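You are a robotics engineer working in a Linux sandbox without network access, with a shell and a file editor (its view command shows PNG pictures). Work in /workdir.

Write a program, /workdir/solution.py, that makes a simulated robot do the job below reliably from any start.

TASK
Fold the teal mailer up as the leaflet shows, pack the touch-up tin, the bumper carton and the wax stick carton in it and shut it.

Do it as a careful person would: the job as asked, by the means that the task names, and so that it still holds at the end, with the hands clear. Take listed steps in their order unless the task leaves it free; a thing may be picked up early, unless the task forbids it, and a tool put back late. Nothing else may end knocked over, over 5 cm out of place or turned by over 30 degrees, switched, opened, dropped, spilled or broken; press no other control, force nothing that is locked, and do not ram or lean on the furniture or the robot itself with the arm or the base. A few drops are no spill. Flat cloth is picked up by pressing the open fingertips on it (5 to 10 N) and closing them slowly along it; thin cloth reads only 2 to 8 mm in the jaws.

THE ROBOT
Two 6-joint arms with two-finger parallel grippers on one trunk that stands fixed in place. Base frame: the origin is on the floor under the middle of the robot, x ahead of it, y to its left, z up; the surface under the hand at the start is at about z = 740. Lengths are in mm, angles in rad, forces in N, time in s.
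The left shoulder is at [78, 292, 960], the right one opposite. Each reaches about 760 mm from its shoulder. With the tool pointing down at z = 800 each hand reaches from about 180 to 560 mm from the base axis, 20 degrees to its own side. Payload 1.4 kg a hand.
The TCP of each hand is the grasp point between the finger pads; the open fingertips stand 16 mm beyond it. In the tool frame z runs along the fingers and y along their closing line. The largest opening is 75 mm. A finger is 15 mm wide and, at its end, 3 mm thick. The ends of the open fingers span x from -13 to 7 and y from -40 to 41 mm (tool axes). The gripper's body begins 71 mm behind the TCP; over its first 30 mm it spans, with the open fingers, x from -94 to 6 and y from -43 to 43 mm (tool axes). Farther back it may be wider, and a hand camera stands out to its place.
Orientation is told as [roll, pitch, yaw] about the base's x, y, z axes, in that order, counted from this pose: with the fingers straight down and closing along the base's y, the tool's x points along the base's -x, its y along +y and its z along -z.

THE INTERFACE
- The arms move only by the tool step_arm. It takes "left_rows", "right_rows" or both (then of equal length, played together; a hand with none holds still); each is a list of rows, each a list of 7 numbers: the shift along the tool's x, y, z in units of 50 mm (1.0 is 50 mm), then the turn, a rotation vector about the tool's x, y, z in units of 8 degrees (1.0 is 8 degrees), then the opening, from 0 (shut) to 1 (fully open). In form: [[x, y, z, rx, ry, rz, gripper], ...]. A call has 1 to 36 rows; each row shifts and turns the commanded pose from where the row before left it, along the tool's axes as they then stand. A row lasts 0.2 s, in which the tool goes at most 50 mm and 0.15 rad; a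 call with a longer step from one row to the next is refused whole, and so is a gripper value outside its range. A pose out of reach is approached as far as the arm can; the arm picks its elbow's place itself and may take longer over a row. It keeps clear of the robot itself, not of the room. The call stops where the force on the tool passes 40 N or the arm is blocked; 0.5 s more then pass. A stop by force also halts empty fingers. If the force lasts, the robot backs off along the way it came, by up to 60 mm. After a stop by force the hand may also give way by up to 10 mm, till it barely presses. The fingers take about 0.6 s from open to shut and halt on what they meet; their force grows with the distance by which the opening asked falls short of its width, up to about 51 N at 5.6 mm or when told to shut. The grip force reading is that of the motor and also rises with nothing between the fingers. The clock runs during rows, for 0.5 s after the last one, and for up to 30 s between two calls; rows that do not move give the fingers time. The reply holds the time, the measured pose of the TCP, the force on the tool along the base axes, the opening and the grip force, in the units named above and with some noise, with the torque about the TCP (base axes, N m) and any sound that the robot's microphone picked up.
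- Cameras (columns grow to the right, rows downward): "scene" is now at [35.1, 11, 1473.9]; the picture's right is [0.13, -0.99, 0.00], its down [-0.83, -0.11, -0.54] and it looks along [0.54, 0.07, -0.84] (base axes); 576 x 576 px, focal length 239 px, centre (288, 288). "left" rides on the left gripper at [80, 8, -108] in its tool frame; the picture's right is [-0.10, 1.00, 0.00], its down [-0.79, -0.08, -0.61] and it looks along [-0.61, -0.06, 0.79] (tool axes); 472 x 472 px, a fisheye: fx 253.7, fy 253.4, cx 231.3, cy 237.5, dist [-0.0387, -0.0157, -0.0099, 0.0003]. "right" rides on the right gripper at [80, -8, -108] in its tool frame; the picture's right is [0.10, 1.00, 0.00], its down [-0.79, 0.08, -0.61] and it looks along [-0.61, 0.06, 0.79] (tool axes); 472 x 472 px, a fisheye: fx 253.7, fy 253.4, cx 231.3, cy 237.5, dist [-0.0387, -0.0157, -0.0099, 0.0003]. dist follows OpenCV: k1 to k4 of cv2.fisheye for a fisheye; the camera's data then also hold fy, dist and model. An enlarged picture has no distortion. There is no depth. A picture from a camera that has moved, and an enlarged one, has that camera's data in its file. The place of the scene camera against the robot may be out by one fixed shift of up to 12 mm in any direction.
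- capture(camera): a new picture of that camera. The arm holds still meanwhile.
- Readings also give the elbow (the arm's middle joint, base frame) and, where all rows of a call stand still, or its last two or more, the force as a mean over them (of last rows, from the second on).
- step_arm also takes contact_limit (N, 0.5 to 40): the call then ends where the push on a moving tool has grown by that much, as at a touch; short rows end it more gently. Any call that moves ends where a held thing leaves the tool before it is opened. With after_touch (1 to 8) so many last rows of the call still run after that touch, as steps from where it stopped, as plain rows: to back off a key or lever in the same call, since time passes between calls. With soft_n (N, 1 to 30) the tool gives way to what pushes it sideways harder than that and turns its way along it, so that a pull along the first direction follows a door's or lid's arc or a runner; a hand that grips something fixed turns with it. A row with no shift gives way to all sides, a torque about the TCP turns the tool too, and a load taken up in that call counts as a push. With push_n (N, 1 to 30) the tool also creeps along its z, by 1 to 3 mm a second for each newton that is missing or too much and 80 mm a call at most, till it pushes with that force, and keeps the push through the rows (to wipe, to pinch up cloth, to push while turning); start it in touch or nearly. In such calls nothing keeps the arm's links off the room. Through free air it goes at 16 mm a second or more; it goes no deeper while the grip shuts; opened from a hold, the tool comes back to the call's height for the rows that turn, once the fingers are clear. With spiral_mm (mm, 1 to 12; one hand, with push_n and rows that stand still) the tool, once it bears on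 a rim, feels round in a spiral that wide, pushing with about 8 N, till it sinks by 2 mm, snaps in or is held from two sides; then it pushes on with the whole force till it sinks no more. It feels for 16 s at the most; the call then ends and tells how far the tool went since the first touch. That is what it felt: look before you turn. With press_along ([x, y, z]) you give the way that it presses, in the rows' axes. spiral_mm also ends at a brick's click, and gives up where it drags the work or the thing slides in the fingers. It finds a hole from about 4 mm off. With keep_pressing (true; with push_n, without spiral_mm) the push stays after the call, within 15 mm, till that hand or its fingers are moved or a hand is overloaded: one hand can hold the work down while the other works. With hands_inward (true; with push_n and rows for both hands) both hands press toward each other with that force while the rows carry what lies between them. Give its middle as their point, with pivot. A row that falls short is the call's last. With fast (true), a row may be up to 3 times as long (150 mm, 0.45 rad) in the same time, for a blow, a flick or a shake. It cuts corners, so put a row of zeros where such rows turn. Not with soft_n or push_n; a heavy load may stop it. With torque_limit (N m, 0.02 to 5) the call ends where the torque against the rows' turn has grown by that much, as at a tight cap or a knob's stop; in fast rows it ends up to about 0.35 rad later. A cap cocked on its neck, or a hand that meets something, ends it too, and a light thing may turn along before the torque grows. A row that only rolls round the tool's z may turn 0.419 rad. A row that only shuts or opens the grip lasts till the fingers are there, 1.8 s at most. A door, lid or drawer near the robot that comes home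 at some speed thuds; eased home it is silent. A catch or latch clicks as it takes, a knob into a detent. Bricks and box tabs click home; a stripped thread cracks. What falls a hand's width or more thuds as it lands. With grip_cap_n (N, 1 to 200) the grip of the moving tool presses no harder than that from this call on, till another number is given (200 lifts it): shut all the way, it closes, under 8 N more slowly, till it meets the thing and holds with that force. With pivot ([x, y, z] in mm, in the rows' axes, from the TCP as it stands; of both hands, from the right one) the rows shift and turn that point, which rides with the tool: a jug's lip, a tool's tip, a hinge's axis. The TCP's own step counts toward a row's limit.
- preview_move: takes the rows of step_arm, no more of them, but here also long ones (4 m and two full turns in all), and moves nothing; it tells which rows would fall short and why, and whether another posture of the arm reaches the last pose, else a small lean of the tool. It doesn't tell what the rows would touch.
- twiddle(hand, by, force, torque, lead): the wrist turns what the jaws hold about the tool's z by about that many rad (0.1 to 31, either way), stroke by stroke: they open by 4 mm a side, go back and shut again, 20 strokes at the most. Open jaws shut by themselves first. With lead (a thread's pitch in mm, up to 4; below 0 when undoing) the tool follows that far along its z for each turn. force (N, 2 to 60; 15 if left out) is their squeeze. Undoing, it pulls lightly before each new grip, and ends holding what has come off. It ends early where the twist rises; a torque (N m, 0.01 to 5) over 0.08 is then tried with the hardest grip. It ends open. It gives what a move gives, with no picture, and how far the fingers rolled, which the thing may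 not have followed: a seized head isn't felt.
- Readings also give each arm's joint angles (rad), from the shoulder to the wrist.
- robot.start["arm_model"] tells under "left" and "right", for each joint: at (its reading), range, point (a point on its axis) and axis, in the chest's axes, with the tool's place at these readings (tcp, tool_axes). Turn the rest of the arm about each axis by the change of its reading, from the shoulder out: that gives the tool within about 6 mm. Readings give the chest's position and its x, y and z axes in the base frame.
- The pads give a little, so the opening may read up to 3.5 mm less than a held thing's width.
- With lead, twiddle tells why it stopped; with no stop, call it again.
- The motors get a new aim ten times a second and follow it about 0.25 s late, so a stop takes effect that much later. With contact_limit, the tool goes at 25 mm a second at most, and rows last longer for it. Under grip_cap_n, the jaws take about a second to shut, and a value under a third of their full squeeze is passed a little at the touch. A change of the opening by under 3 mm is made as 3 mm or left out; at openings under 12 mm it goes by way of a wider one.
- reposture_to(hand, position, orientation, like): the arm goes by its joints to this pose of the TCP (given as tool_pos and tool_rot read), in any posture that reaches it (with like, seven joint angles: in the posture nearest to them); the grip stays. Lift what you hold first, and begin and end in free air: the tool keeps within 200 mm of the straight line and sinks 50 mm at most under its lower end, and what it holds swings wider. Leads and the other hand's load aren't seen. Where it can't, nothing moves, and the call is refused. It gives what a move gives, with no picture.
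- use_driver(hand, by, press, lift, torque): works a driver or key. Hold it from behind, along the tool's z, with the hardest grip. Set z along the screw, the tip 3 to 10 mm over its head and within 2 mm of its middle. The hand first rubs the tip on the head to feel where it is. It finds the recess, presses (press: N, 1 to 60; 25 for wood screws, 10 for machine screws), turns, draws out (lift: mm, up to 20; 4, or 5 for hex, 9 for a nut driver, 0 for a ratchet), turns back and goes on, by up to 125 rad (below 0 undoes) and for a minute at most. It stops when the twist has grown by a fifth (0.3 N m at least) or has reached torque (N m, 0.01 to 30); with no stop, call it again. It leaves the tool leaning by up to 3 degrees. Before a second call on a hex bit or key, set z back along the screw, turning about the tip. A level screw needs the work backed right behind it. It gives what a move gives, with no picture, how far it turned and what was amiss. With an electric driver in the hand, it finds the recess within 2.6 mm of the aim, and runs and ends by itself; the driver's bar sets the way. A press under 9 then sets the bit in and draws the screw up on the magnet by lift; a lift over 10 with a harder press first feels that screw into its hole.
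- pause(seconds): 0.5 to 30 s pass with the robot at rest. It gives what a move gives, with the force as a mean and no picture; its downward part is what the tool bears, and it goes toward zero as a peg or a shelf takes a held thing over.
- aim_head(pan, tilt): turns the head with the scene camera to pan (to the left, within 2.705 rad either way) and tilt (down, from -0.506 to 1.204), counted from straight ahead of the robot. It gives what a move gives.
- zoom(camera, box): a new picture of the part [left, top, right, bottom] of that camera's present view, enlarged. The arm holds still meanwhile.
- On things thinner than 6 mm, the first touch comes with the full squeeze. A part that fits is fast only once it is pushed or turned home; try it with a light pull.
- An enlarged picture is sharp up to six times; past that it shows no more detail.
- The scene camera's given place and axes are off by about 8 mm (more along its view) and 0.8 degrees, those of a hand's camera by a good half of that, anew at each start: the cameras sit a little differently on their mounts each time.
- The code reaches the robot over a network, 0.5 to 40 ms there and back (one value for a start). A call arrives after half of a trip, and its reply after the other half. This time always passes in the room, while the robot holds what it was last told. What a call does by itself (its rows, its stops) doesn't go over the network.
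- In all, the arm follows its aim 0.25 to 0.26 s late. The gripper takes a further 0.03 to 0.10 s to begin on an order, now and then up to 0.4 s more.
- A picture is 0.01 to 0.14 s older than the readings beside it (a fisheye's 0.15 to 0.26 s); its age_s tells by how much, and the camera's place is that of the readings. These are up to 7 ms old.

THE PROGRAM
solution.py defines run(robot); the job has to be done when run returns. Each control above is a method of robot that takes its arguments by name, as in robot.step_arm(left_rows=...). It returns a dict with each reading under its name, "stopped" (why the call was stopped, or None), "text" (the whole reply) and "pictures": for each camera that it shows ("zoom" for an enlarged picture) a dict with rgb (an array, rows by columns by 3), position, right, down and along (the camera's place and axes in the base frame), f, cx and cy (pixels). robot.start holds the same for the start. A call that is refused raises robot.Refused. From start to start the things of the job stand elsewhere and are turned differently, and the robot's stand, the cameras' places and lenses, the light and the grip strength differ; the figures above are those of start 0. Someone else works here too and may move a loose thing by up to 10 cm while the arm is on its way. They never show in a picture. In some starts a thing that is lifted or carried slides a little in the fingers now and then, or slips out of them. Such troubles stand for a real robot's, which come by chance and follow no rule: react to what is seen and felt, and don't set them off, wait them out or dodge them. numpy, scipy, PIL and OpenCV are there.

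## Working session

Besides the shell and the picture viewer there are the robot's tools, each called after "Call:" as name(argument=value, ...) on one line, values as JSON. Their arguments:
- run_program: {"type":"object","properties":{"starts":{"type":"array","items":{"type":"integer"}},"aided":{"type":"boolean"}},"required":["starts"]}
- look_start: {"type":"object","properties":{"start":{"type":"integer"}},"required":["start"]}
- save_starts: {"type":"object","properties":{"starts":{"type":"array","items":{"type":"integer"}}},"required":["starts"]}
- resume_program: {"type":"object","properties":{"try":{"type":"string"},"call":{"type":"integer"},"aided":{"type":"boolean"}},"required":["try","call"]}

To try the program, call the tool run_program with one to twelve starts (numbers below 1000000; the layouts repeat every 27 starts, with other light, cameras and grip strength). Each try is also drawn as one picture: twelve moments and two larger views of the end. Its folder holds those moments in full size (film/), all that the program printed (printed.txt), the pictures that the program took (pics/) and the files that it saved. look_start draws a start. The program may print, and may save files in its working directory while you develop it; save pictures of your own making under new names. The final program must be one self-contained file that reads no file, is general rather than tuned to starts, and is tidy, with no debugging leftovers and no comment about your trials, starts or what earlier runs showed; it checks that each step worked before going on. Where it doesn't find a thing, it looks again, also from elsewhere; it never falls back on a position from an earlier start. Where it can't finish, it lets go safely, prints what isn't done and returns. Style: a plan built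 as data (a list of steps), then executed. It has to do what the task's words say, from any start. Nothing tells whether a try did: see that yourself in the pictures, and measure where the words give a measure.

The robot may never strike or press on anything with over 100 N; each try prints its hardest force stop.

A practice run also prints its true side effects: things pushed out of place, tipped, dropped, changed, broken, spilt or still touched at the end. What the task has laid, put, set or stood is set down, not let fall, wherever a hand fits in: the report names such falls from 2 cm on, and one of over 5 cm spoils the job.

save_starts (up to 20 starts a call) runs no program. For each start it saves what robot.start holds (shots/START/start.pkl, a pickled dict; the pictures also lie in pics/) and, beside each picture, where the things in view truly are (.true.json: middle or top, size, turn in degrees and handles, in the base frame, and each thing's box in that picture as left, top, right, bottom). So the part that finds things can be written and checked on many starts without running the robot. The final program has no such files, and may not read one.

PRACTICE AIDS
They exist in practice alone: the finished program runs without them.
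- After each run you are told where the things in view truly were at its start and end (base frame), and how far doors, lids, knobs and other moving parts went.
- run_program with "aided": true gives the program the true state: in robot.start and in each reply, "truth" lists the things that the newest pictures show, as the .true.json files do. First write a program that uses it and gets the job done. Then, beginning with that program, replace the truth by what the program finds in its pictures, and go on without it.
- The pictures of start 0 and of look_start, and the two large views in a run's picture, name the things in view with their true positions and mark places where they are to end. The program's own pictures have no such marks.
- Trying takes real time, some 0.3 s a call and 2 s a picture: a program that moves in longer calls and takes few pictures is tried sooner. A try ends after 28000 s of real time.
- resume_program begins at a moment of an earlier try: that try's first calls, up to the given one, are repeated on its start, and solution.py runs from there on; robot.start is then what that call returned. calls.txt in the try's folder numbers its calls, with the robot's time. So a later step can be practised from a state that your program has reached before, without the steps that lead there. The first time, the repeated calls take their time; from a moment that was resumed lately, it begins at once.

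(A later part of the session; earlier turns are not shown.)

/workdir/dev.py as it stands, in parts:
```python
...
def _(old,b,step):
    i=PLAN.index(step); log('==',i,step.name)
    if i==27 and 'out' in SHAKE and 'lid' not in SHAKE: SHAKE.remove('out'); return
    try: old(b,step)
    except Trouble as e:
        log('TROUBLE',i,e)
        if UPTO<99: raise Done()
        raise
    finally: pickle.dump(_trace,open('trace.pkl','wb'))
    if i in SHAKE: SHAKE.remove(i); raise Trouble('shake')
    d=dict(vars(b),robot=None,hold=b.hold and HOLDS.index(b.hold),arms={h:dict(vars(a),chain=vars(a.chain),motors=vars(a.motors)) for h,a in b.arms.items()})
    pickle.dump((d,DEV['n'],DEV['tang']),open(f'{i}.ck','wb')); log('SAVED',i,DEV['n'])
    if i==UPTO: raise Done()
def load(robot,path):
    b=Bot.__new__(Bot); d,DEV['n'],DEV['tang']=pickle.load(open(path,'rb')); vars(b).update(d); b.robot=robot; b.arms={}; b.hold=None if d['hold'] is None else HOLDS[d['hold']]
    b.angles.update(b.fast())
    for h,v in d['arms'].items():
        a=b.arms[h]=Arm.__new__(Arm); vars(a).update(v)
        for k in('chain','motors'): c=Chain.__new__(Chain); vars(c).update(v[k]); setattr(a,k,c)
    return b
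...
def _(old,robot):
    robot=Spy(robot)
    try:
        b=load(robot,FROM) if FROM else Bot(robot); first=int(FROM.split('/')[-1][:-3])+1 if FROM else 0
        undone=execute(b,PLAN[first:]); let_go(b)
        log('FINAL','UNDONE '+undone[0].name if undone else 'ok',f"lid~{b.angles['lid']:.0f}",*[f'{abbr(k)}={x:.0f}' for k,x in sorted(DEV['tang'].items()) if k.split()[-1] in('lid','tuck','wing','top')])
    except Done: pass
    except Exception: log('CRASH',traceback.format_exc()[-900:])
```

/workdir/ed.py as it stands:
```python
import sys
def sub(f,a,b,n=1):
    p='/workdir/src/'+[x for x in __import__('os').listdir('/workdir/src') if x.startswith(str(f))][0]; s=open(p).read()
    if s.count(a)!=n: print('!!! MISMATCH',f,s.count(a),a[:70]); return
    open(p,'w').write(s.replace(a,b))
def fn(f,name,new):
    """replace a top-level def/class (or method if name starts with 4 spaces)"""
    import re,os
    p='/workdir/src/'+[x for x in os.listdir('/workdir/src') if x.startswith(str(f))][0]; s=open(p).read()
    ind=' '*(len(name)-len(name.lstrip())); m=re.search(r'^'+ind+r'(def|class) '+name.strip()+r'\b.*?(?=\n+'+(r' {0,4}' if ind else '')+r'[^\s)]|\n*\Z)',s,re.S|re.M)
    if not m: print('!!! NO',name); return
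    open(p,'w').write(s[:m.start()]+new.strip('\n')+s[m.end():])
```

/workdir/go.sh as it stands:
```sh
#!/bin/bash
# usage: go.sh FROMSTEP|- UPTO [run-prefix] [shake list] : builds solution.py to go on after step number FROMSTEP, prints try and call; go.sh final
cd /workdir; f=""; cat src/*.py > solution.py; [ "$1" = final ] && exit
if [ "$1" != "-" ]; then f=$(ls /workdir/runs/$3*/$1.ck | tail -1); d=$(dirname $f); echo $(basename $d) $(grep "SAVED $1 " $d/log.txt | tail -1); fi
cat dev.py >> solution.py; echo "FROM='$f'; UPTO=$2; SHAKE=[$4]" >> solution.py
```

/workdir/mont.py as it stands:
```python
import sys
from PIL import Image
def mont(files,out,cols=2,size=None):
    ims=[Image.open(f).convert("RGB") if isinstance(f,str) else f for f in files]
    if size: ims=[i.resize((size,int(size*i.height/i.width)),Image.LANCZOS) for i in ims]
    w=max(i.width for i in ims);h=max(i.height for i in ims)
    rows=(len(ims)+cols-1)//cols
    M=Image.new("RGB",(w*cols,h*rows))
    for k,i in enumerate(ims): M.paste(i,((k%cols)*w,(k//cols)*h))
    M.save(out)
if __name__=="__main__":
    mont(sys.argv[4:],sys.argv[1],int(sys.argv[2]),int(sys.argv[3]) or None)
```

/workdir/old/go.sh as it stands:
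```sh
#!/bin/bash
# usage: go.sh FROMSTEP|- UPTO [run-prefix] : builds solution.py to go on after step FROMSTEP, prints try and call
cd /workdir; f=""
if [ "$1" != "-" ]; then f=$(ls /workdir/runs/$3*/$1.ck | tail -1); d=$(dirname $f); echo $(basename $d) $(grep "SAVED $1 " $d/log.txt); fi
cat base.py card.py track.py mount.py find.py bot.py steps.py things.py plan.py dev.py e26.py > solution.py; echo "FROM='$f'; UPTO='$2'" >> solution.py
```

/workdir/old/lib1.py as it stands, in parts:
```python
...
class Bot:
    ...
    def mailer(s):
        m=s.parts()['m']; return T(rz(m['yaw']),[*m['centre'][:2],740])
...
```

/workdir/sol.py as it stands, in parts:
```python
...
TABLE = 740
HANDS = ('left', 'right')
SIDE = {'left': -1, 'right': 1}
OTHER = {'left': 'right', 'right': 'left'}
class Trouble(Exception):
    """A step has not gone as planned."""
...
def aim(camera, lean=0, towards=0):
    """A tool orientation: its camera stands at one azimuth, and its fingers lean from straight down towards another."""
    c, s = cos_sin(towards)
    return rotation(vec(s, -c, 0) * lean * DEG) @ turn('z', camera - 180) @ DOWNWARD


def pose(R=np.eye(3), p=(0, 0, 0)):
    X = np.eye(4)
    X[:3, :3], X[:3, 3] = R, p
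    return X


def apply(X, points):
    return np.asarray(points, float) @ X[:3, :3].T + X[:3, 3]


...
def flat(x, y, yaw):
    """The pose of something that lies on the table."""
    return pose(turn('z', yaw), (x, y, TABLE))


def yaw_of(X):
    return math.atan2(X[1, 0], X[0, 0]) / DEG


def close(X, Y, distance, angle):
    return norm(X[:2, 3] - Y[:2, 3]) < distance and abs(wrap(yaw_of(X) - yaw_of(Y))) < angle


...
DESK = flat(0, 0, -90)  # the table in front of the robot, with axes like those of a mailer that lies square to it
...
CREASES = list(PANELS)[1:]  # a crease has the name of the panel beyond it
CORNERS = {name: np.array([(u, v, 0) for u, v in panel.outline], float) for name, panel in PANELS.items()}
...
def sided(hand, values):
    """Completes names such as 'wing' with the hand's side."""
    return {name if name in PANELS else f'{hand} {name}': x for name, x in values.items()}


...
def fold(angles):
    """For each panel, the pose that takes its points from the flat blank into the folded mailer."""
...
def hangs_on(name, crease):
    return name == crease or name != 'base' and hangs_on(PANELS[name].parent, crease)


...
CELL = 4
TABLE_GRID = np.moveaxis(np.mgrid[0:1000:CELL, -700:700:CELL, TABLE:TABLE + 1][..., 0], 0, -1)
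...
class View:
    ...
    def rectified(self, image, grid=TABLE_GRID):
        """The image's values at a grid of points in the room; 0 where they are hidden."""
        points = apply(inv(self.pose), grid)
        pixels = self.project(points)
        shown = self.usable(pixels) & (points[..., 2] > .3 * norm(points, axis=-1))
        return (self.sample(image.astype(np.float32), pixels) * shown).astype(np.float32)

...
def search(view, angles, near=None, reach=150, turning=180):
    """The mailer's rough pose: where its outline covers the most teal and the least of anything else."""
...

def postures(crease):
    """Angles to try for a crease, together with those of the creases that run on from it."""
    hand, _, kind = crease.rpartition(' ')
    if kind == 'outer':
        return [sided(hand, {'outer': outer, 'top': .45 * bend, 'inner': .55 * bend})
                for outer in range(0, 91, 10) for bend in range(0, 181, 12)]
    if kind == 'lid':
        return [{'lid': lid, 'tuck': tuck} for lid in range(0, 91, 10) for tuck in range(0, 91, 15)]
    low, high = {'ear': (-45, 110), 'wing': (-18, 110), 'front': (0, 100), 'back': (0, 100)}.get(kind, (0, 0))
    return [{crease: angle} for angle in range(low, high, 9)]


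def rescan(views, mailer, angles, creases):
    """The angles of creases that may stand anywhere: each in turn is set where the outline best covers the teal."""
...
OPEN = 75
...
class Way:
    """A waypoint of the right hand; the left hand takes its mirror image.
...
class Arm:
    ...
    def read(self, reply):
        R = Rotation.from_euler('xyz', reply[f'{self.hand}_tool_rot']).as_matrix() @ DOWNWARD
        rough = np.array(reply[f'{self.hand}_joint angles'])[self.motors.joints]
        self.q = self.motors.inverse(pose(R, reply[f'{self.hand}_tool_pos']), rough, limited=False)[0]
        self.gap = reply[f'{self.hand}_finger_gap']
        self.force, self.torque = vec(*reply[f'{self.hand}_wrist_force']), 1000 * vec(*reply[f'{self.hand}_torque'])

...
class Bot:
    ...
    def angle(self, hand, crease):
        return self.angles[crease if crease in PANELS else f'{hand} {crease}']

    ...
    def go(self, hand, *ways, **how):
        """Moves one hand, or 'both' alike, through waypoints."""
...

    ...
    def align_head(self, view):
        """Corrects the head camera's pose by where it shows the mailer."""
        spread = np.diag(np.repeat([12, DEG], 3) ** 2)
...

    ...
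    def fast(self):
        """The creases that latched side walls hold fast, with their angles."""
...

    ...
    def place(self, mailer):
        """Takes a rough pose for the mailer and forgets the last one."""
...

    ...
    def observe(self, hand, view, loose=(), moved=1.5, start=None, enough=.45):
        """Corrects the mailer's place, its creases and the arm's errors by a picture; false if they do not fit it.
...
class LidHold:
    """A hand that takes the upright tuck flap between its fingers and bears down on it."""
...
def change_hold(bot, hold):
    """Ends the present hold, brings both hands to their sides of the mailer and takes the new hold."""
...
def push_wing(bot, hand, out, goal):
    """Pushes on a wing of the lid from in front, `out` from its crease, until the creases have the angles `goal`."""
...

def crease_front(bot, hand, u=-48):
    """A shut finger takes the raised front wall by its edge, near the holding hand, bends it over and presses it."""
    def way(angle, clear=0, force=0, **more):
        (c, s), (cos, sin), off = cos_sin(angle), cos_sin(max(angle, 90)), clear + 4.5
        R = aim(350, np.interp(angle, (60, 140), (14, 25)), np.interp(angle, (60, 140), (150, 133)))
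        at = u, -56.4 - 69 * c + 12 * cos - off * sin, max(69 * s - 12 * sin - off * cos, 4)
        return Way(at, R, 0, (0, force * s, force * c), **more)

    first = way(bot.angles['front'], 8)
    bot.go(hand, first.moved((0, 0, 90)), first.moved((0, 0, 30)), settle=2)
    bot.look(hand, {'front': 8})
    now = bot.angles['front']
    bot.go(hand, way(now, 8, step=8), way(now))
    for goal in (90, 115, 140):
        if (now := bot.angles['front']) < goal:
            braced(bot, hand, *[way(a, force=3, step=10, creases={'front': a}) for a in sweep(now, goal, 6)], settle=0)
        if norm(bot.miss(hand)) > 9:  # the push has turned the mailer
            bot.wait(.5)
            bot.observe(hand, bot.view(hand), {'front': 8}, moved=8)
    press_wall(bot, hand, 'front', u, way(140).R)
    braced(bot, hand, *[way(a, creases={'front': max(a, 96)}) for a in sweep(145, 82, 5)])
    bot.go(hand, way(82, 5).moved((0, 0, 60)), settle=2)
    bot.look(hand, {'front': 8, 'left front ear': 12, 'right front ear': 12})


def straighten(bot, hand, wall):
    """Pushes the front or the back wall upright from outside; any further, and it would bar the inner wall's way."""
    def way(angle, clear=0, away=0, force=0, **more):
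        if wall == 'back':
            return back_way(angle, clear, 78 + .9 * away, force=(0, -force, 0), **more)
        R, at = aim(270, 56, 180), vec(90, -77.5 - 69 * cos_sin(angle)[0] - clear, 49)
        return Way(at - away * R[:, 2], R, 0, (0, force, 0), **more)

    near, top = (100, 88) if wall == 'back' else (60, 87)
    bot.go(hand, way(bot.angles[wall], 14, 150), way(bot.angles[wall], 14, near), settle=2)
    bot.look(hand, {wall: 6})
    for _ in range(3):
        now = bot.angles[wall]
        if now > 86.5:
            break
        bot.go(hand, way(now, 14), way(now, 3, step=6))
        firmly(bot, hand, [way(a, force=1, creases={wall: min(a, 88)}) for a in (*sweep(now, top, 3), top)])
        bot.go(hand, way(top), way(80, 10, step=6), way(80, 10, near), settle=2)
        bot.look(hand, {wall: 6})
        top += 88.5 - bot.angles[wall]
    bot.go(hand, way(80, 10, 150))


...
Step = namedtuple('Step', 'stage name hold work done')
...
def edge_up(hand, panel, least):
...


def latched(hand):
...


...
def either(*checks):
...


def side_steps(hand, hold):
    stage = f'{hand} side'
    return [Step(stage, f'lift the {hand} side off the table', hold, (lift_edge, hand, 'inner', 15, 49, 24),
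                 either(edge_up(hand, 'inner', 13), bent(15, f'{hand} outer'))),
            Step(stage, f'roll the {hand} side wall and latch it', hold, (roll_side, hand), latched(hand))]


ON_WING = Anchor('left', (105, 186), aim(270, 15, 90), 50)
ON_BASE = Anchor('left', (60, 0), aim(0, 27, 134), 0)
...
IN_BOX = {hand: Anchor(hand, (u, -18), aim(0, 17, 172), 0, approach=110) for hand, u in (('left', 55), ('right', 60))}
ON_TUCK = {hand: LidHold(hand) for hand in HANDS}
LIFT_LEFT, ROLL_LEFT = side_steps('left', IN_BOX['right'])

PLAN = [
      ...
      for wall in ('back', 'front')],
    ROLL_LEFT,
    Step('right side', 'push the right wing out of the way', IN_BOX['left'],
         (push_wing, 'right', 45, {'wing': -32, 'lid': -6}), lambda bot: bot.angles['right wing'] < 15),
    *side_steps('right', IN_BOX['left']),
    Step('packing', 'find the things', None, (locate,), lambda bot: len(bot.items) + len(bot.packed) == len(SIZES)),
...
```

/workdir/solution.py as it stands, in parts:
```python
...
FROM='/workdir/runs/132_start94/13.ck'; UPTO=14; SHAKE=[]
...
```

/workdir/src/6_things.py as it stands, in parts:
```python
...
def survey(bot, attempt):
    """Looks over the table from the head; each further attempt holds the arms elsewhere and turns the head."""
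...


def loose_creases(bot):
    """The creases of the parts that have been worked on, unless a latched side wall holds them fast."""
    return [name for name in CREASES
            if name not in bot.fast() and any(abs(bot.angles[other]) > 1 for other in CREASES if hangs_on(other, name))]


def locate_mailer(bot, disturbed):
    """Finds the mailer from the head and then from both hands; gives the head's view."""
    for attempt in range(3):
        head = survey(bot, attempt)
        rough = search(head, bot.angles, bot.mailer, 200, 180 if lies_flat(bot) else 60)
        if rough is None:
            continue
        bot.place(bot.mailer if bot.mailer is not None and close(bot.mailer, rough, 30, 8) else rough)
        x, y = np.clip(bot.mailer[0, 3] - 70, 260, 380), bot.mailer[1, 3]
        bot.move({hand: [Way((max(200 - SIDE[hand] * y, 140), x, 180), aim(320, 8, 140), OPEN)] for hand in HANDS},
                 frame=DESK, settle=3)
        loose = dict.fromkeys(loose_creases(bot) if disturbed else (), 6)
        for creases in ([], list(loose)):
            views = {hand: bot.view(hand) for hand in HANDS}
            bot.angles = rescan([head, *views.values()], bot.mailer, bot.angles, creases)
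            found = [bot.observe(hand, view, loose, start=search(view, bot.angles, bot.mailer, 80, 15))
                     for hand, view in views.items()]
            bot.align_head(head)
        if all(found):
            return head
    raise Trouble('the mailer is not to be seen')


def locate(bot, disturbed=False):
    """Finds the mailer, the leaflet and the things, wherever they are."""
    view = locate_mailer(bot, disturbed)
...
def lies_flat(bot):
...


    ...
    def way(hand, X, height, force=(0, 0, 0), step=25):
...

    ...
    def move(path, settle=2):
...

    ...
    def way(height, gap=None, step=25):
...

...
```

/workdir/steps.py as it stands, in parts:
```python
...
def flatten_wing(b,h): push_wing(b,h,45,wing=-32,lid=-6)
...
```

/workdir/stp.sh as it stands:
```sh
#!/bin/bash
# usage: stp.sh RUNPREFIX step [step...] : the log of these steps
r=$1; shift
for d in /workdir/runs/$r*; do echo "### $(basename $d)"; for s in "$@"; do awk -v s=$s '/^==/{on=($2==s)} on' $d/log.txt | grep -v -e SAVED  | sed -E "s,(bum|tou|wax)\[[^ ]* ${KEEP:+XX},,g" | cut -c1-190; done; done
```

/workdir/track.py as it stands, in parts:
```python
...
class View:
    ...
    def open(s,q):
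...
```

```bash
cd /workdir && ./stp.sh 132_start94 16 | cut -c1-240 | sed -n 18,44p; d=runs/132_start94; ls $d/v3[6-9]*; python3 mont.py /tmp/m.jpg 3 472 $(ls $d/v3[6-9]* | head -6)
```

```text
[363] turn_side:42 back=69 lfe=150 li=-17 lt=11 lw=82 | l [94,0,78] e[12,8,11] g31
[364] turn_side:42 lfe=155 li=-14 lt=15 lw=90 | l [93,0,78] e[12,8,16] g27
TROUBLE 16 the card does not give way
RECOVER
!! 365 stopped in row 2 (left hand): FORCE (the readings are from after the stop)
[365] withdraw:6 front=87 lbe=93 lfe=128 li=-4 lt=8 lw=91 m[415,-3]-92 | l [119,413,72] e[0,0,0] g42
[366] withdraw:8 back=73 lbe=87 lfe=91 li=4 lo=70 lt=4 lw=46 m[424,-45]-86 | r [92,389,109] e[-1,0,0] g0
[367] let_go:14 m[424,-50]-84 | l [428,213,204] e[-2,3,-6] g43
[369] let_go:14 li=2 lo=50 | r [431,210,207] e[1,0,-3] g0
[371] survey:2  | l [429,212,206] e[-1,2,-4] g43 | r [430,210,207] e[0,0,-3] g0
[374] locate_mailer:9  | l [172,379,178] e[0,-1,-2] g75 | r [228,379,179] e[0,-1,-1] g74
[376] see l locate_mailer:15 71 0.29 REJECTED [0. 0. 0.] lo:90/50 back:87/74 lt:80/3 li:45/2 lw:0/46
[376] see r locate_mailer:15 56 0.17 REJECTED [0. 0. 0.] lo:90/50 back:87/74 lt:80/3 li:45/2 lw:0/46
rescan front:88>-3/86 back:87>90/74 lfe:89>111/91 lo:90>90/50 lt:80>11/3 li:45>13/2 rfe:90>-15/90 rbe:90>51/91 rw:19>15/18
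[378] see l locate_mailer:15 42 0.15 REJECTED [0. 0. 0.] lo:90/50 back:90/74 lt:11/3 lfe:111/91 front:-3/86 li:13/2 lw:0/46 rbe:51/91 rfe:-15/90 rw:15/18 tuck:15/-0
[378] see r locate_mailer:15 24 0.1 REJECTED [0. 0. 0.] lo:90/50 back:90/74 lt:11/3 lfe:111/91 front:-3/86 li:13/2 lw:0/46 rbe:51/91 rfe:-15/90 rw:15/18 tuck:15/-0
[379] survey:2  | l [331,298,331] e[1,-2,1] g75 | r [329,300,331] e[-1,0,1] g74
[383] locate_mailer:9  | l [172,377,178] e[0,-3,-2] g75 | r [227,379,178] e[-1,-1,-2] g74
[385] see l locate_mailer:15 42 0.15 REJECTED [0. 0. 0.] lo:90/50 back:90/74 lt:11/3 lfe:111/91 front:-3/86 li:13/2 lw:0/46 rbe:51/91 rfe:-15/90 rw:15/18 tuck:15/-0
[385] see r locate_mailer:15 35 0.14 REJECTED [0. 0. 0.] lo:90/50 back:90/74 lt:11/3 lfe:111/91 front:-3/86 li:13/2 lw:0/46 rbe:51/91 rfe:-15/90 rw:15/18 tuck:15/-0
rescan front:-3>-3/86 back:90>90/74 tuck:15>15/-0 lfe:111>111/91 lo:90>90/50 lt:11>11/3 li:13>13/2 rfe:-15>-15/90 rbe:51>51/91
[387] see l locate_mailer:15 41 0.14 REJECTED [0. 0. 0.] lo:90/50 back:90/74 lt:11/3 lfe:111/91 front:-3/86 li:13/2 lw:0/46 rbe:51/91 rfe:-15/90 rw:15/18 tuck:15/-0
[387] see r locate_mailer:15 34 0.13 REJECTED [0. 0. 0.] lo:90/50 back:90/74 lt:11/3 lfe:111/91 front:-3/86 li:13/2 lw:0/46 rbe:51/91 rfe:-15/90 rw:15/18 tuck:15/-0
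[388] survey:2  | l [429,207,209] e[-1,-3,-1] g75 | r [429,211,211] e[-1,1,1] g74
[392] locate_mailer:9  | l [171,379,179] e[-1,-1,-1] g75 | r [228,379,179] e[0,-1,-1] g74
[394] see l locate_mailer:15 42 0.15 REJECTED [0. 0. 0.] lo:90/50 back:90/74 lt:11/3 lfe:111/91 front:-3/86 li:13/2 lw:0/46 rbe:51/91 rfe:-15/90 rw:15/18 tuck:15/-0
[394] see r locate_mailer:15 40 0.16 REJECTED [0. 0. 0.] lo:90/50 back:90/74 lt:11/3 lfe:111/91 front:-3/86 li:13/2 lw:0/46 rbe:51/91 rfe:-15/90 rw:15/18 tuck:15/-0
runs/132_start94/v376.jpg
runs/132_start94/v378.jpg
runs/132_start94/v385.jpg
runs/132_start94/v387.jpg
runs/132_start94/v394.jpg
runs/132_start94/v396.jpg
```

View /tmp/m.jpg

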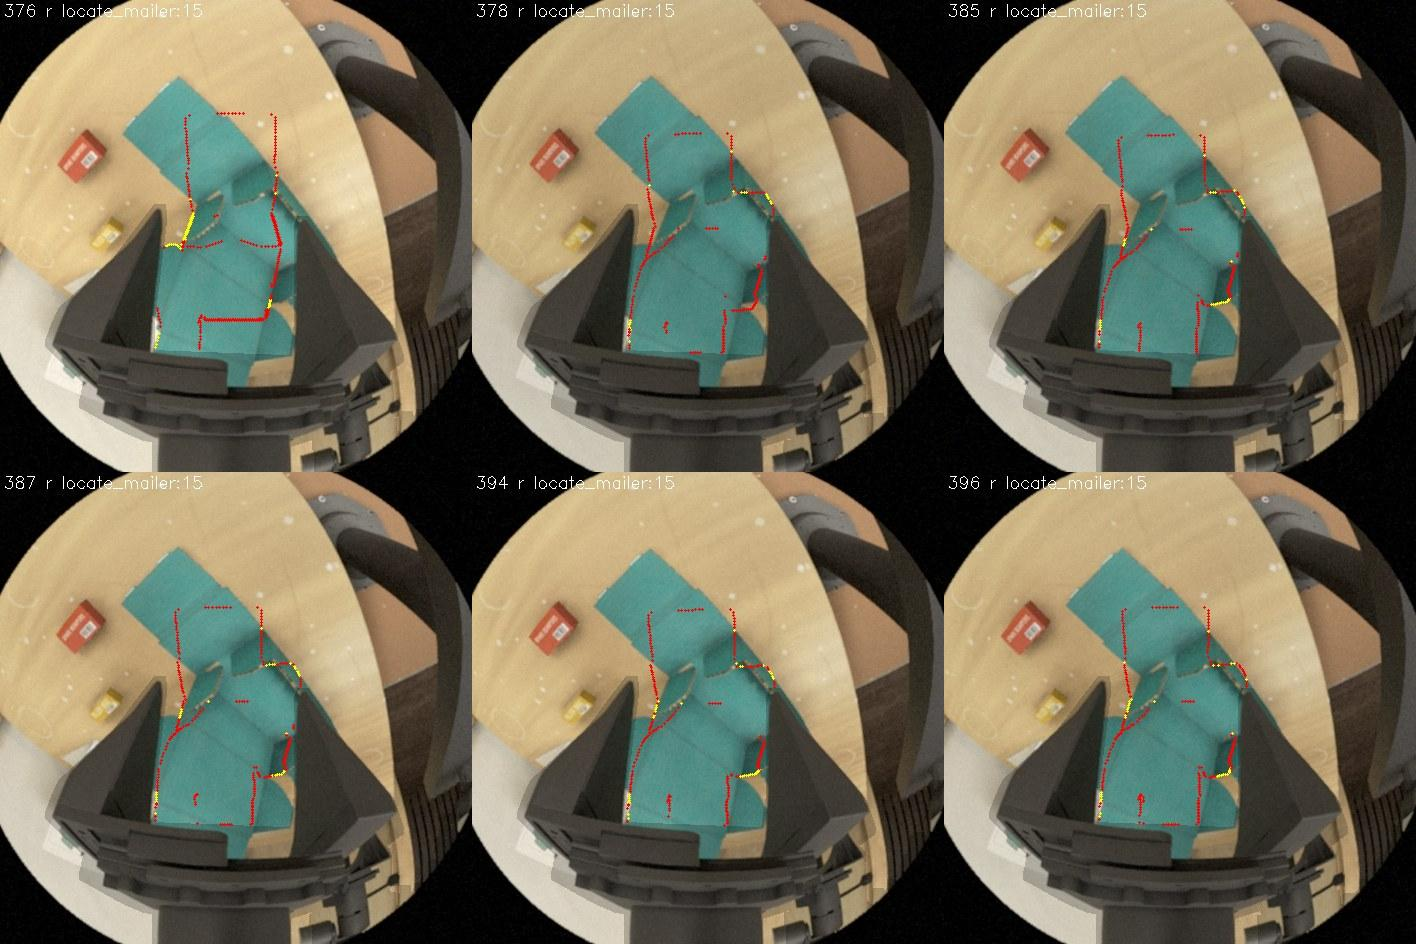

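```bash
cd /workdir && cp -r src /tmp/src_132 && cat > /tmp/e.py <<'E'
from ed import *
sub(5,"""        bot.go(hand, way(now, 14), way(now, 3, step=6))
""","""        bot.go(hand, way(now, 24, .8 * near, step=8), way(now, 24, step=15), way(now, 3, step=6))
""")
fn(3,'search','''def search(view, angles, near=None, reach=150, turning=180, variants=()):
    """The mailer's rough pose: where its outline, or a variant of it, covers the most teal and the least else."""
    half, eye = 85, view.pose[:3, 3]
    teal = view.rectified(2 * view.teal - 1)
    if near is None:
        near = flat(*TABLE_GRID[np.unravel_index(cv2.blur(np.maximum(teal, 0), (50, 50)).argmax(), teal.shape)][:2], 0)
    allowed, padded = norm(TABLE_GRID - near[:3, 3], axis=-1) < reach, np.pad(teal, half)
    forms = [[apply(X, CORNERS[name]) for name, X in fold({**angles, **other}).items()] for other in ({}, *variants)]
    best, most = None, 100
    for outlines, yaw in itertools.product(forms, yaw_of(near) + np.arange(-turning, turning, 3)):
        shape = np.zeros((2 * half + 1,) * 2, np.float32)
        for outline in outlines:
            corners = apply(flat(*near[:2, 3], yaw), outline)
            shadow = eye + (corners - eye) * (eye[2] - TABLE) / np.maximum(eye[2] - corners[:, 2:], 30)
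            cv2.fillPoly(shape, [np.round((shadow - near[:3, 3])[:, 1::-1] / CELL + half).astype(np.int32)], 1)
        score = cv2.matchTemplate(padded, shape, cv2.TM_CCORR) * allowed
        if score.max() > most:
            best, most = flat(*TABLE_GRID[np.unravel_index(score.argmax(), score.shape)][:2], yaw), score.max()
    return best
''')
fn(3,'postures','''def postures(crease, fine=True):
    """Angles to try for a crease, together with those of the creases that run on from it."""
    hand, _, kind = crease.rpartition(' ')
    if kind == 'outer':
        return [sided(hand, {'outer': outer, 'top': .45 * bend, 'inner': .55 * bend})
                for outer in range(0, 91, 10 if fine else 45) for bend in range(0, 181, 12 if fine else 80)]
    if kind == 'lid':
        return [{'lid': lid, 'tuck': tuck} for lid in range(0, 91, 10) for tuck in range(0, 91, 15)]
    low, high = {'ear': (-45, 110), 'wing': (-18, 110), 'front': (0, 100), 'back': (0, 100)}.get(kind, (0, 0))
    return [{crease: angle} for angle in range(low, high, 9)]
''')
fn(6,'loose_creases','''def loose_creases(bot):
    """The creases of the parts that have been worked on or raised, unless a latched side wall holds them fast."""
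    bent = [name for name in CREASES if abs(bot.angles[name]) > 1 or name.endswith('wing') and not lies_flat(bot)]
    return [name for name in CREASES if name not in bot.fast() and any(hangs_on(other, name) for other in bent)]
''')
fn(6,'locate_mailer','''def locate_mailer(bot, disturbed):
    """Finds the mailer from the head and then from both hands; gives the head's view."""
    loose, known = dict.fromkeys(loose_creases(bot) if disturbed else (), 6), dict(bot.angles)
    sides = [name for name in loose if name.endswith('outer')]
    variants = [posture for name in sides for posture in postures(name, fine=False)]
    for attempt in range(3):
        head = survey(bot, attempt)
        rough = search(head, bot.angles, bot.mailer, 200, 180 if lies_flat(bot) else 60, variants)
        if rough is None:
            continue
        bot.place(bot.mailer if bot.mailer is not None and close(bot.mailer, rough, 30, 8) else rough)
        x, y = np.clip(bot.mailer[0, 3] - 70, 260, 380), bot.mailer[1, 3]
        bot.move({hand: [Way((max(200 - SIDE[hand] * y, 140), x, 180), aim(320, 8, 140), OPEN)] for hand in HANDS},
                 frame=DESK, settle=3)
        for creases in (sides, list(loose)):
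            views = {hand: bot.view(hand) for hand in HANDS}
            bot.angles = rescan([head, *views.values()], bot.mailer, bot.angles, creases)
            found = [bot.observe(hand, view, loose, start=search(view, bot.angles, bot.mailer, 80, 15))
                     for hand, view in views.items()]
            bot.align_head(head)
        if all(found):
            return head
        bot.angles = dict(known)
    raise Trouble('the mailer is not to be seen')
''')
sub(5,"def crease_front(bot",'''def flatten_wing(bot, hand):
    """Pushes a wing that stands forward back, out of the way of the hand that rolls the side wall."""
    if (angle := bot.angle(hand, 'wing')) > 8:
        push_wing(bot, hand, 45, {'wing': -23 - angle / 2, 'lid': -6})


def crease_front(bot''')
fn(7,'side_steps','''def side_steps(hand, hold):
    stage = f'{hand} side'
    return [Step(stage, f'push the {hand} wing out of the way', hold, (flatten_wing, hand),
                 lambda bot: bot.angle(hand, 'wing') < 15),
            Step(stage, f'lift the {hand} side off the table', hold, (lift_edge, hand, 'inner', 15, 49, 24),
                 either(edge_up(hand, 'inner', 13), bent(15, f'{hand} outer'))),
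            Step(stage, f'roll the {hand} side wall and latch it', hold, (roll_side, hand), latched(hand))]
''')
sub(7,"LIFT_LEFT, ROLL_LEFT = side_steps","*READY_LEFT, ROLL_LEFT = side_steps")
sub(7,"    LIFT_LEFT,\n","    *READY_LEFT,\n")
sub(7,"""    Step('right side', 'push the right wing out of the way', IN_BOX['left'],
         (push_wing, 'right', 45, {'wing': -32, 'lid': -6}), lambda bot: bot.angles['right wing'] < 15),
""","")
E
PYTHONPATH=/workdir python3 /tmp/e.py; grep -n "bent" src/6_things.py; grep -h "push_wing:1[0-9]" runs/132_start*/log.txt | cut -c1-130 | head -30; cat stp.sh lid.sh sum.sh
```

```text
13:    bent = [name for name in CREASES if abs(bot.angles[name]) > 1 or name.endswith('wing') and not lies_flat(bot)]
14:    return [name for name in CREASES if name not in bot.fast() and any(hangs_on(other, name) for other in bent)]
[203] push_wing:11 back=75 li=2 lo=-3 lt=1 lid=-1 rw=17 | r [112,82,126] e[-2,-1,-2] g0 off-17
[204] push_wing:12 li=0 lo=-0 lt=-0 | r [106,8,125] e[-2,-1,0] g0 off-17
[205] see r push_wing:14 309 0.95  [ 0.4 -0.9 -2.1] back:80/75
[377] push_wing:11 back=86 rw=-19 | r [136,78,115] e[2,-9,-13] g0
[378] push_wing:12 back=88 lid=-1 rw=-3 | r [128,29,131] e[-1,-1,-2] g0
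[379] see r push_wing:14 198 0.93  [ 0.2  0.  -0.7]
[163] push_wing:11 back=74 li=2 lo=-3 lt=1 lid=-1 rw=19 | r [115,82,128] e[1,-1,-1] g0 off10
[164] push_wing:12 lo=-1 lt=-0 | r [108,12,126] e[1,1,0] g0 off10
[165] see r push_wing:14 299 0.96  [ 0.6 -0.7 -2.4] back:78/74
[335] push_wing:11 back=86 lid=-5 rw=-23 | r [139,83,120] e[6,-6,-7] g0
[336] push_wing:12 back=88 rw=-3 | r [131,26,130] e[3,-3,-3] g0
[337] see r push_wing:14 179 0.98  [ 0.2 -0.2 -1.4] lid:-0/-5
[198] push_wing:11 back=74 li=2 lo=-4 lt=2 lid=-1 rw=21 | r [113,81,126] e[-1,-2,-3] g0 off13
[199] push_wing:12 li=1 lo=-1 lt=-0 rw=23 | r [107,7,122] e[2,1,-2] g0 off13
[200] see r push_wing:14 286 0.96  [ 0.2 -0.9 -1. ] back:80/74
[369] push_wing:11 back=87 lid=-4 rw=-27 | r [138,83,118] e[5,-6,-9] g0
[370] push_wing:12 back=88 lid=-2 rw=-4 | r [125,28,132] e[0,2,-1] g0
[371] see r push_wing:14 183 0.89  [-0.3 -0.5 -0.2]
[186] push_wing:11 back=75 li=2 lo=-3 lt=1 lid=-1 rw=18 | r [113,82,127] e[-1,-1,-2] g0 off-5
[187] push_wing:12 li=1 lo=-0 lt=-0 rw=20 | r [106,5,123] e[0,-1,-1] g0 off-4
[188] see r push_wing:14 302 0.96  [ 0.7 -1.4 -2.2] back:80/75
[379] push_wing:11 back=87 lt=80 lid=-4 rw=-20 | r [137,79,119] e[4,-7,-8] g0
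[380] push_wing:12 back=88 lid=-2 rw=-3 | r [130,25,130] e[3,-3,-3] g0
[381] see r push_wing:14 181 0.93  [-0.7 -0.4 -0.6]
[254] push_wing:11 back=74 li=2 lo=-4 lt=2 lid=-1 m[398,2]-90 rw=25 | r [111,80,128] e[-3,-3,-1] g0 off8
[255] push_wing:12 li=1 lo=-1 lt=-0 m[398,1]-90 rw=27 | r [105,2,124] e[1,-2,0] g0 off9
[256] see r push_wing:14 295 0.95  [-0.3 -0.6 -0.8] back:81/74
[423] push_wing:11 back=87 lid=-4 rw=-26 | r [135,80,121] e[2,-8,-6] g0
[424] push_wing:12 lid=-2 rw=-4 | r [121,22,132] e[-2,-1,-1] g0
[425] see r push_wing:14 176 0.87  [0.4 0.2 0.1]
#!/bin/bash
# usage: stp.sh RUNPREFIX step [step...] : the log of these steps
r=$1; shift
for d in /workdir/runs/$r*; do echo "### $(basename $d)"; for s in "$@"; do awk -v s=$s '/^==/{on=($2==s)} on' $d/log.txt | grep -v -e SAVED  | sed -E "s,(bum|tou|wax)\[[^ ]* ${KEEP:+XX},,g" | cut -c1-190; done; done
#!/bin/bash
# lid.sh RUN...: (lid/tuck, box x) at each look of tuck_in
python3 - "$@" <<'P'
import sys,re,glob
for r in sys.argv[1:]:
  for d in sorted(glob.glob(f'/workdir/runs/{r}*')):
    A={}; o=[]
    for l in open(d+'/log.txt'):
        if l.startswith('[') and ' see ' not in l:
            for k,v in re.findall(r' (lid|tuck)=(-?\d+)',l): A[k]=v
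            if m:=re.search(r' m\[(\d+),(-?\d+)\]',l): A['x']=m[1]
        if m:=re.search(r'see r tuck_in\S* \d+ ([\d.]+)',l): o.append(f"{A.get('lid')}/{A.get('tuck')}@{A.get('x')}"+(f"({m[1]})" if float(m[1])<.45 else ''))
        if re.match(r'TROUBLE 2[678]',l): o.append('TROUBLE')
        if l.startswith('FINAL'): o.append(l[6:8]+'@'+A.get('x',''))
    print(d.split('/')[-1],*o)
P
#!/bin/bash
# usage: sum.sh RUN [tail]
for d in /workdir/runs/$1*; do echo "### $(basename $d): $(grep -E '^(==|!!|TROU|FINAL|CRASH)' $d/log.txt | grep -v -e 'held thing left' -e 'heard:click' | awk '/^==/{last=$2;next}{printf "[%s] %s; ",last,substr($0,1,130)}END{print "last:",last}')"; [ "${2:-0}" != 0 ] && tail -$2 $d/log.txt | cut -c1-200; done; true
```

```bash
cd /workdir && cat > /tmp/e.py <<'E'
from ed import *
fn(5,'flatten_wing','''def flatten_wing(bot, hand):
    """Pushes a wing that stands forward back, out of the way of the rising side wall."""
    if (angle := bot.angle(hand, 'wing')) > 8:
        if not bot.latched:  # or the back wall would give way instead
            change_hold(bot, LidHold(OTHER[hand]))
        push_wing(bot, hand, 45, {'wing': -23 - angle / 2, 'lid': -6})
''')
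fn(7,'side_steps','''def side_steps(hand, hold):
    stage = f'{hand} side'
    return [Step(stage, f'lift the {hand} side off the table', hold, (lift_edge, hand, 'inner', 15, 49, 24),
                 either(edge_up(hand, 'inner', 13), bent(15, f'{hand} outer'))),
            Step(stage, f'push the {hand} wing out of the way', hold, (flatten_wing, hand),
                 lambda bot: bot.angle(hand, 'wing') < 10),
            Step(stage, f'roll the {hand} side wall and latch it', hold, (roll_side, hand), latched(hand))]
''')
sub(7,"*READY_LEFT, ROLL_LEFT = side_steps","LIFT_LEFT, *ROLL_LEFT = side_steps")
sub(7,"    *READY_LEFT,\n","    LIFT_LEFT,\n")
sub(7,"    ROLL_LEFT,\n","    *ROLL_LEFT,\n")
sub(6,"    bent = [name","    moved = [name")
sub(6,"for other in bent)]","for other in moved)]")
s=open('/workdir/dev.py').read()
s=s.replace("if i==27 and","if i==28 and")
s=s.replace("first=int(FROM.split('/')[-1][:-3])+1 if FROM else 0","first=renum(FROM,int(FROM.split('/')[-1][:-3]))+1 if FROM else 0")
s=s.replace("HOLDS[d['hold']]","HOLDS[renum(path,d['hold'])]")
s=s.replace("def load(robot,path):","def renum(path,i): return i+(i>=16 and int(path.split('/')[-2][:3])<134)\ndef load(robot,path):")
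open('/workdir/dev.py','w').write(s)
E
PYTHONPATH=/workdir python3 /tmp/e.py; sed -i 's/TROUBLE 2\[678\]/TROUBLE 2[6789]/' lid.sh; ./go.sh 15 99 132_start94
```

```text
132_start94 SAVED 15 345
```

Call:
resume_program(try="132_start94", call=345, aided=true)

```text
start 94: the program ran to its end; ended at 721 s after 58 calls; force stops 1, the hardest at 40 N; side effects: kit box flap is still touched; picture: runs/134_start94/film.png
truly, at the start (base frame, mm): teal mailer middle [371.0, 111.0, 741.0], turned -67.0 degrees; touch-up tin middle [508.0, 403.0, 751.0], turned 65.0 degrees; teal mailer inside top [375.0, 112.0, 743.0], turned -67.0 degrees; bumper carton middle [557.0, -189.0, 750.0], turned -136.0 degrees; wax stick carton middle [659.0, -190.0, 749.0], turned -174.0 degrees; teal mailer left outer wall middle [318.0, 238.0, 741.0], turned to -0.0 degrees (shut 90.0, open 0.0); teal mailer left back ear middle [405.0, 261.0, 741.0], turned to 0.0 degrees (shut 90.0, open 0.0); teal mailer back wall middle [455.0, 146.0, 741.0], turned to -0.0 degrees (shut 90.0, open 0.0); teal mailer left wall top middle [303.0, 273.0, 741.0], turned to 0.0 degrees (shut 90.0, open 0.0); teal mailer left front ear middle [240.0, 191.0, 741.0], turned to -0.0 degrees (shut 90.0, open 0.0); teal mailer front wall middle [287.0, 75.0, 741.0], turned to 0.0 degrees (shut 90.0, open 0.0); teal mailer left inner wall middle [288.0, 307.0, 741.0], turned to 0.0 degrees (shut 90.0, open 0.0); teal mailer left lid wing middle [492.0, 289.0, 741.0], turned to 0.0 degrees (shut 90.0, open 0.0); teal mailer lid middle [537.0, 181.0, 741.0], turned to -0.0 degrees (shut 90.0, open 0.0); teal mailer right outer wall middle [425.0, -17.0, 741.0], turned to -0.0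 degrees (shut 90.0, open 0.0); teal mailer right back ear middle [502.0, 30.0, 741.0], turned to 0.0 degrees (shut 90.0, open 0.0)
truly, at the end (base frame, mm): teal mailer middle [433.0, -63.0, 746.0], turned -89.0 degrees; touch-up tin middle [508.0, 403.0, 751.0], turned 65.0 degrees; teal mailer inside top [437.0, -63.0, 747.0], turned -89.0 degrees; bumper carton middle [567.0, -310.0, 750.0], turned 179.0 degrees; teal mailer tuck flap middle [544.0, -60.0, 943.0], turned to 11.6 degrees (shut 90.0, open 0.0); teal mailer left lid wing middle [527.0, 57.0, 859.0], turned to -5.8 degrees (shut 90.0, open 0.0); teal mailer left inner wall middle [437.0, 109.0, 832.0], turned to 0.3 degrees (shut 90.0, open 0.0); teal mailer right lid wing middle [522.0, -177.0, 861.0], turned to 18.3 degrees (shut 90.0, open 0.0); teal mailer lid middle [527.0, -61.0, 859.0], turned to 4.7 degrees (shut 90.0, open 0.0); teal mailer left wall top middle [435.0, 87.0, 801.0], turned to 5.7 degrees (shut 90.0, open 0.0); teal mailer left back ear middle [475.0, 39.0, 781.0], turned to 87.0 degrees (shut 90.0, open 0.0); teal mailer left outer wall middle [433.0, 63.0, 773.0], turned to 49.6 degrees (shut 90.0, open 0.0); teal mailer left front ear middle [401.0, 35.0, 783.0], turned to 93.0 degrees (shut 90.0, open 0.0); teal mailer back wall middle [501.0, -61.0, 774.0], turned to 74.8 degrees (shut 90.0, open 0.0); teal mailer right back ear middle [479.0, -161.0, 781.0], turned to 91.3 degrees (shut 90.0, open 0.0); teal mailer front wall middle [377.0, -64.0, 785.0], turned to 86.5 degrees (shut 90.0, open 0.0)
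truly, parts that move: teal mailer left outer wall turns from 90 (shut) to 0 (open) degrees: -0 at the start, -1.9 to 92.6 on the way, 49.6 at the end; teal mailer left back ear turns from 90 (shut) to 0 (open) degrees: 0 at the start, 0 to 96.6 on the way, 87 at the end; teal mailer back wall turns from 90 (shut) to 0 (open) degrees: -0 at the start, -0 to 92.4 on the way, 74.8 at the end; teal mailer left wall top turns from 90 (shut) to 0 (open) degrees: 0 at the start, -8.2 to 16 on the way, 5.7 at the end; teal mailer left front ear turns from 90 (shut) to 0 (open) degrees: -0 at the start, -0 to 160.4 on the way, 93 at the end; teal mailer front wall turns from 90 (shut) to 0 (open) degrees: 0 at the start, 0 to 88.2 on the way, 86.5 at the end; teal mailer left inner wall turns from 90 (shut) to 0 (open) degrees: 0 at the start, -26.4 to 31.5 on the way, 0.3 at the end; teal mailer left lid wing turns from 90 (shut) to 0 (open) degrees: 0 at the start, -41.7 to 92 on the way, -5.8 at the end
Trouble in the step "roll the left side wall and latch it": the card does not give way.
```

```bash
cd /workdir && ./sum.sh 134; cat runs/134*/log.txt | grep -v SAVED | cut -c1-170 | sed -n '20,110p'
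```

```text
### 134_start94: [17] TROUBLE 17 the card does not give way; [17] !! 363 stopped in row 2 (left hand): FORCE (the readings are from after the stop); [16] CRASH Traceback (most recent call last):; last: 16
TROUBLE 17 the card does not give way
RECOVER
!! 363 stopped in row 2 (left hand): FORCE (the readings are from after the stop)
[363] withdraw:6 lbe=94 lfe=136 li=-6 lt=10 lw=92 m[415,-4]-92 | l [118,413,72] e[0,0,0] g43
[364] withdraw:8 back=73 lbe=87 lfe=93 li=1 lo=61 lt=6 lw=46 m[426,-69]-85 | r [92,388,109] e[-1,-1,-1] g0
[365] let_go:14 lo=50 | l [431,212,206] e[1,2,-4] g43
[367] let_go:14  | r [431,210,208] e[1,0,-2] g0
[369] survey:2  | l [430,213,208] e[0,3,-2] g43 | r [430,210,208] e[0,0,-2] g0
[372] locate_mailer:12  | l [140,372,178] e[0,-2,-2] g73 | r [280,374,179] e[0,0,-1] g74
rescan lo:90>40/50
[374] see l locate_mailer:17 146 0.6  [-4.1 32.3 -0. ] lbe:84/87 lt:11/6 lfe:89/93 li:5/0 lw:0/46
[374] see r locate_mailer:17 204 0.86  [ 1.3 -5.   1.3] lbe:84/87 lt:11/6 lfe:89/93 li:5/0 lw:0/46 rbe:88/91 rfe:86/90
rescan lfe:89>89/93 lo:52>50/50 lt:11>2/6 li:5>7/0 lw:0>48/46 rfe:86>86/90
[376] see l locate_mailer:17 166 0.78  [ 0.1  1.  -0.1] lt:2/6 lfe:89/93 li:6/0 rbe:88/91 rfe:86/90
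[376] see r locate_mailer:17 214 0.93  [0.4 0.1 0.8] lt:2/6 lfe:89/93 li:6/0 rbe:88/91 rfe:85/90
[376] find wax False [659, -190, 749]-174
[376] find bum (array([ 569.8, -316.4]), -1) [567, -310, 750]179
[376] find tin (array([514.4, 400.3]), -9) [508, 403, 751]65
[377] survey:2  | l [330,298,331] e[0,-2,1] g73 | r [330,299,333] e[0,-1,3] g74
[380] find wax False [659, -190, 749]-174
[381] survey:2  | l [431,210,208] e[1,0,-2] g73 | r [429,209,209] e[-1,-1,-1] g74
[384] find wax (array([211.8, 612.8]), 72) [659, -190, 749]-174
recovered li:6/0 rfe:85/90
== 16 push the left wing out of the way
[385] take:2  | r [91,-24,104] e[-1,-1,-2] g0
[386] see r take:3 194 0.87  [ 0.7  1.5 -1.1] lt:2/6 lfe:89/93 li:6/0
[387] take:4  | r [68,-22,21] e[1,-3,-3] g0
[388] see r take:5 120 0.85  [-0.9  0.3 -0.2] lt:2/6 lfe:89/93 li:6/0
[389] take:6  | r [64,-21,7] e[2,-3,-1] g0
[390] take:10  | r [63,-23,-1] e[3,-5,-3] g0
[391] change_hold:3  | l [230,-29,187] e[0,1,-3] g73
[392] release:1  | r [91,-22,107] e[-1,1,2] g0
[393] take:1  | r [150,-71,171] e[0,-1,1] g50
[394] see r take:2 374 0.92  [-1.5 -2.   0.7] lt:2/6 lfe:89/93 li:6/0
[396] take:3 back=75 | r [51,113,186] e[0,1,0] g14
[397] take:4 li=0 lid=2 m[432,-63]-88t2 tuck=10 | r [51,110,186] e[0,-2,0] g2
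[398] take:7 m[432,-63]-89t2 | r [52,111,184] e[1,-2,-2] g2
[399] push_wing:8 lid=5 m[432,-63]-89t5 tuck=12 | l [103,46,140] e[-1,-2,0] g0
[400] see l push_wing:9 181 0.62  [ -3.9 -11.3  -4.1] lt:1/6 lfe:89/93 front:90/86 li:6/0 tuck:0/12
[401] push_wing:11 lw=-42 m[433,-63]-89t5 | l [131,122,107] e[4,-5,-6] g0
[402] push_wing:12 lw=-6 | l [110,45,136] e[0,-2,-2] g0
[403] see l push_wing:14 190 0.67  [-0.6 -2.3  0.5] back:71/75 lt:0/6 lfe:89/93 front:90/86 li:5/0 tuck:0/12
CRASH Traceback (most recent call last):
  File "solution.py", line 2275, in _
    undone=execute(b,PLAN[first:]); let_go(b)
  File "solution.py", line 2144, in execute
    perform(bot, step)
    ~~~~~~~^^^^^^^^^^^
  File "solution.py", line 2199, in _w
    def _w(*a,**k): return new(old,*a,**k)
                           ~~~^^^^^^^^^^^^
  File "solution.py", line 2259, in _
    d=dict(vars(b),robot=None,hold=b.hold and HOLDS.index(b.hold),arms={h:dict(vars(a),chain=vars(a.chain),motors=vars(a.motors)) for h,a in b.arms.items()})
                                              ~~~~~~~~~~~^^^^^^^^
ValueError: <<run_path>.LidHold object at 0x7f39f57ab4d0> is not in list
```

```bash
cd /workdir && sed -n '/^def find_item/,/^def find_in_box/p' src/3_vision.py; d=runs/134_start94; python3 mont.py /tmp/m.jpg 2 640 $d/f376w.jpg $d/f384w.jpg; grep -h " find " runs/1[0-3]*/log.txt | grep -o "\[[-0-9]*, [-0-9]*, 7[45][0-9]\]" | tr -d '[],' | awk '{if($1<x0||NR==1)x0=$1; if($1>x1)x1=$1; if($2<y0)y0=$2; if($2>y1)y1=$2}END{print x0,x1,y0,y1}'
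```

```text
def find_item(view, name, near=None):
    """The pose of the tin or a carton on the table, from the outline of its colour; None if it does not show."""
    (red, green, blue), mask, length = tints(view), colour_mask(view, name), SIZES[name][0]
    best, least = None, 2 if near is None else 3.5
    for contour in cv2.findContours(mask, cv2.RETR_EXTERNAL, cv2.CHAIN_APPROX_NONE)[0]:
        hull = cv2.convexHull(contour)[:, 0] + .5
        ground = view.on_table(hull, 15)[:, :2]
        middle, size = (ground.min(0) + ground.max(0)) / 2, norm(np.ptp(ground, axis=0))
        on_table = 150 < middle[0] < 850 and abs(middle[1]) < 680
        if len(contour) < 25 or not on_table or not .7 * length < size < 2.6 * length:
            continue
        x, y, w, h = cv2.boundingRect(contour)
        patch = np.s_[y:y + h, x:x + w]
        printed = np.ptp(np.percentile(green[patch][mask[patch] > 0], (10, 95))) > .6 and green[patch].max() > -.4
        if name == 'tin' and (not printed or view.teal[patch].mean() > .3):
            continue
        ring = hull.mean(0) + 1.7 * (contour[:, 0] - hull.mean(0))
        on_wood = np.mean((np.abs(view.sample(blue - red, ring, 9)) < .25) & (view.sample(green, ring) > -.9))
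        if on_wood > .4 if near is None else norm(middle - near[:2, 3]) < 160:
            place, error = fit_item(view, name, hull)
            if error < least:
                best, least = place, error
    return best


def find_in_box(view, mailer, name):
267 714 -542 517
```

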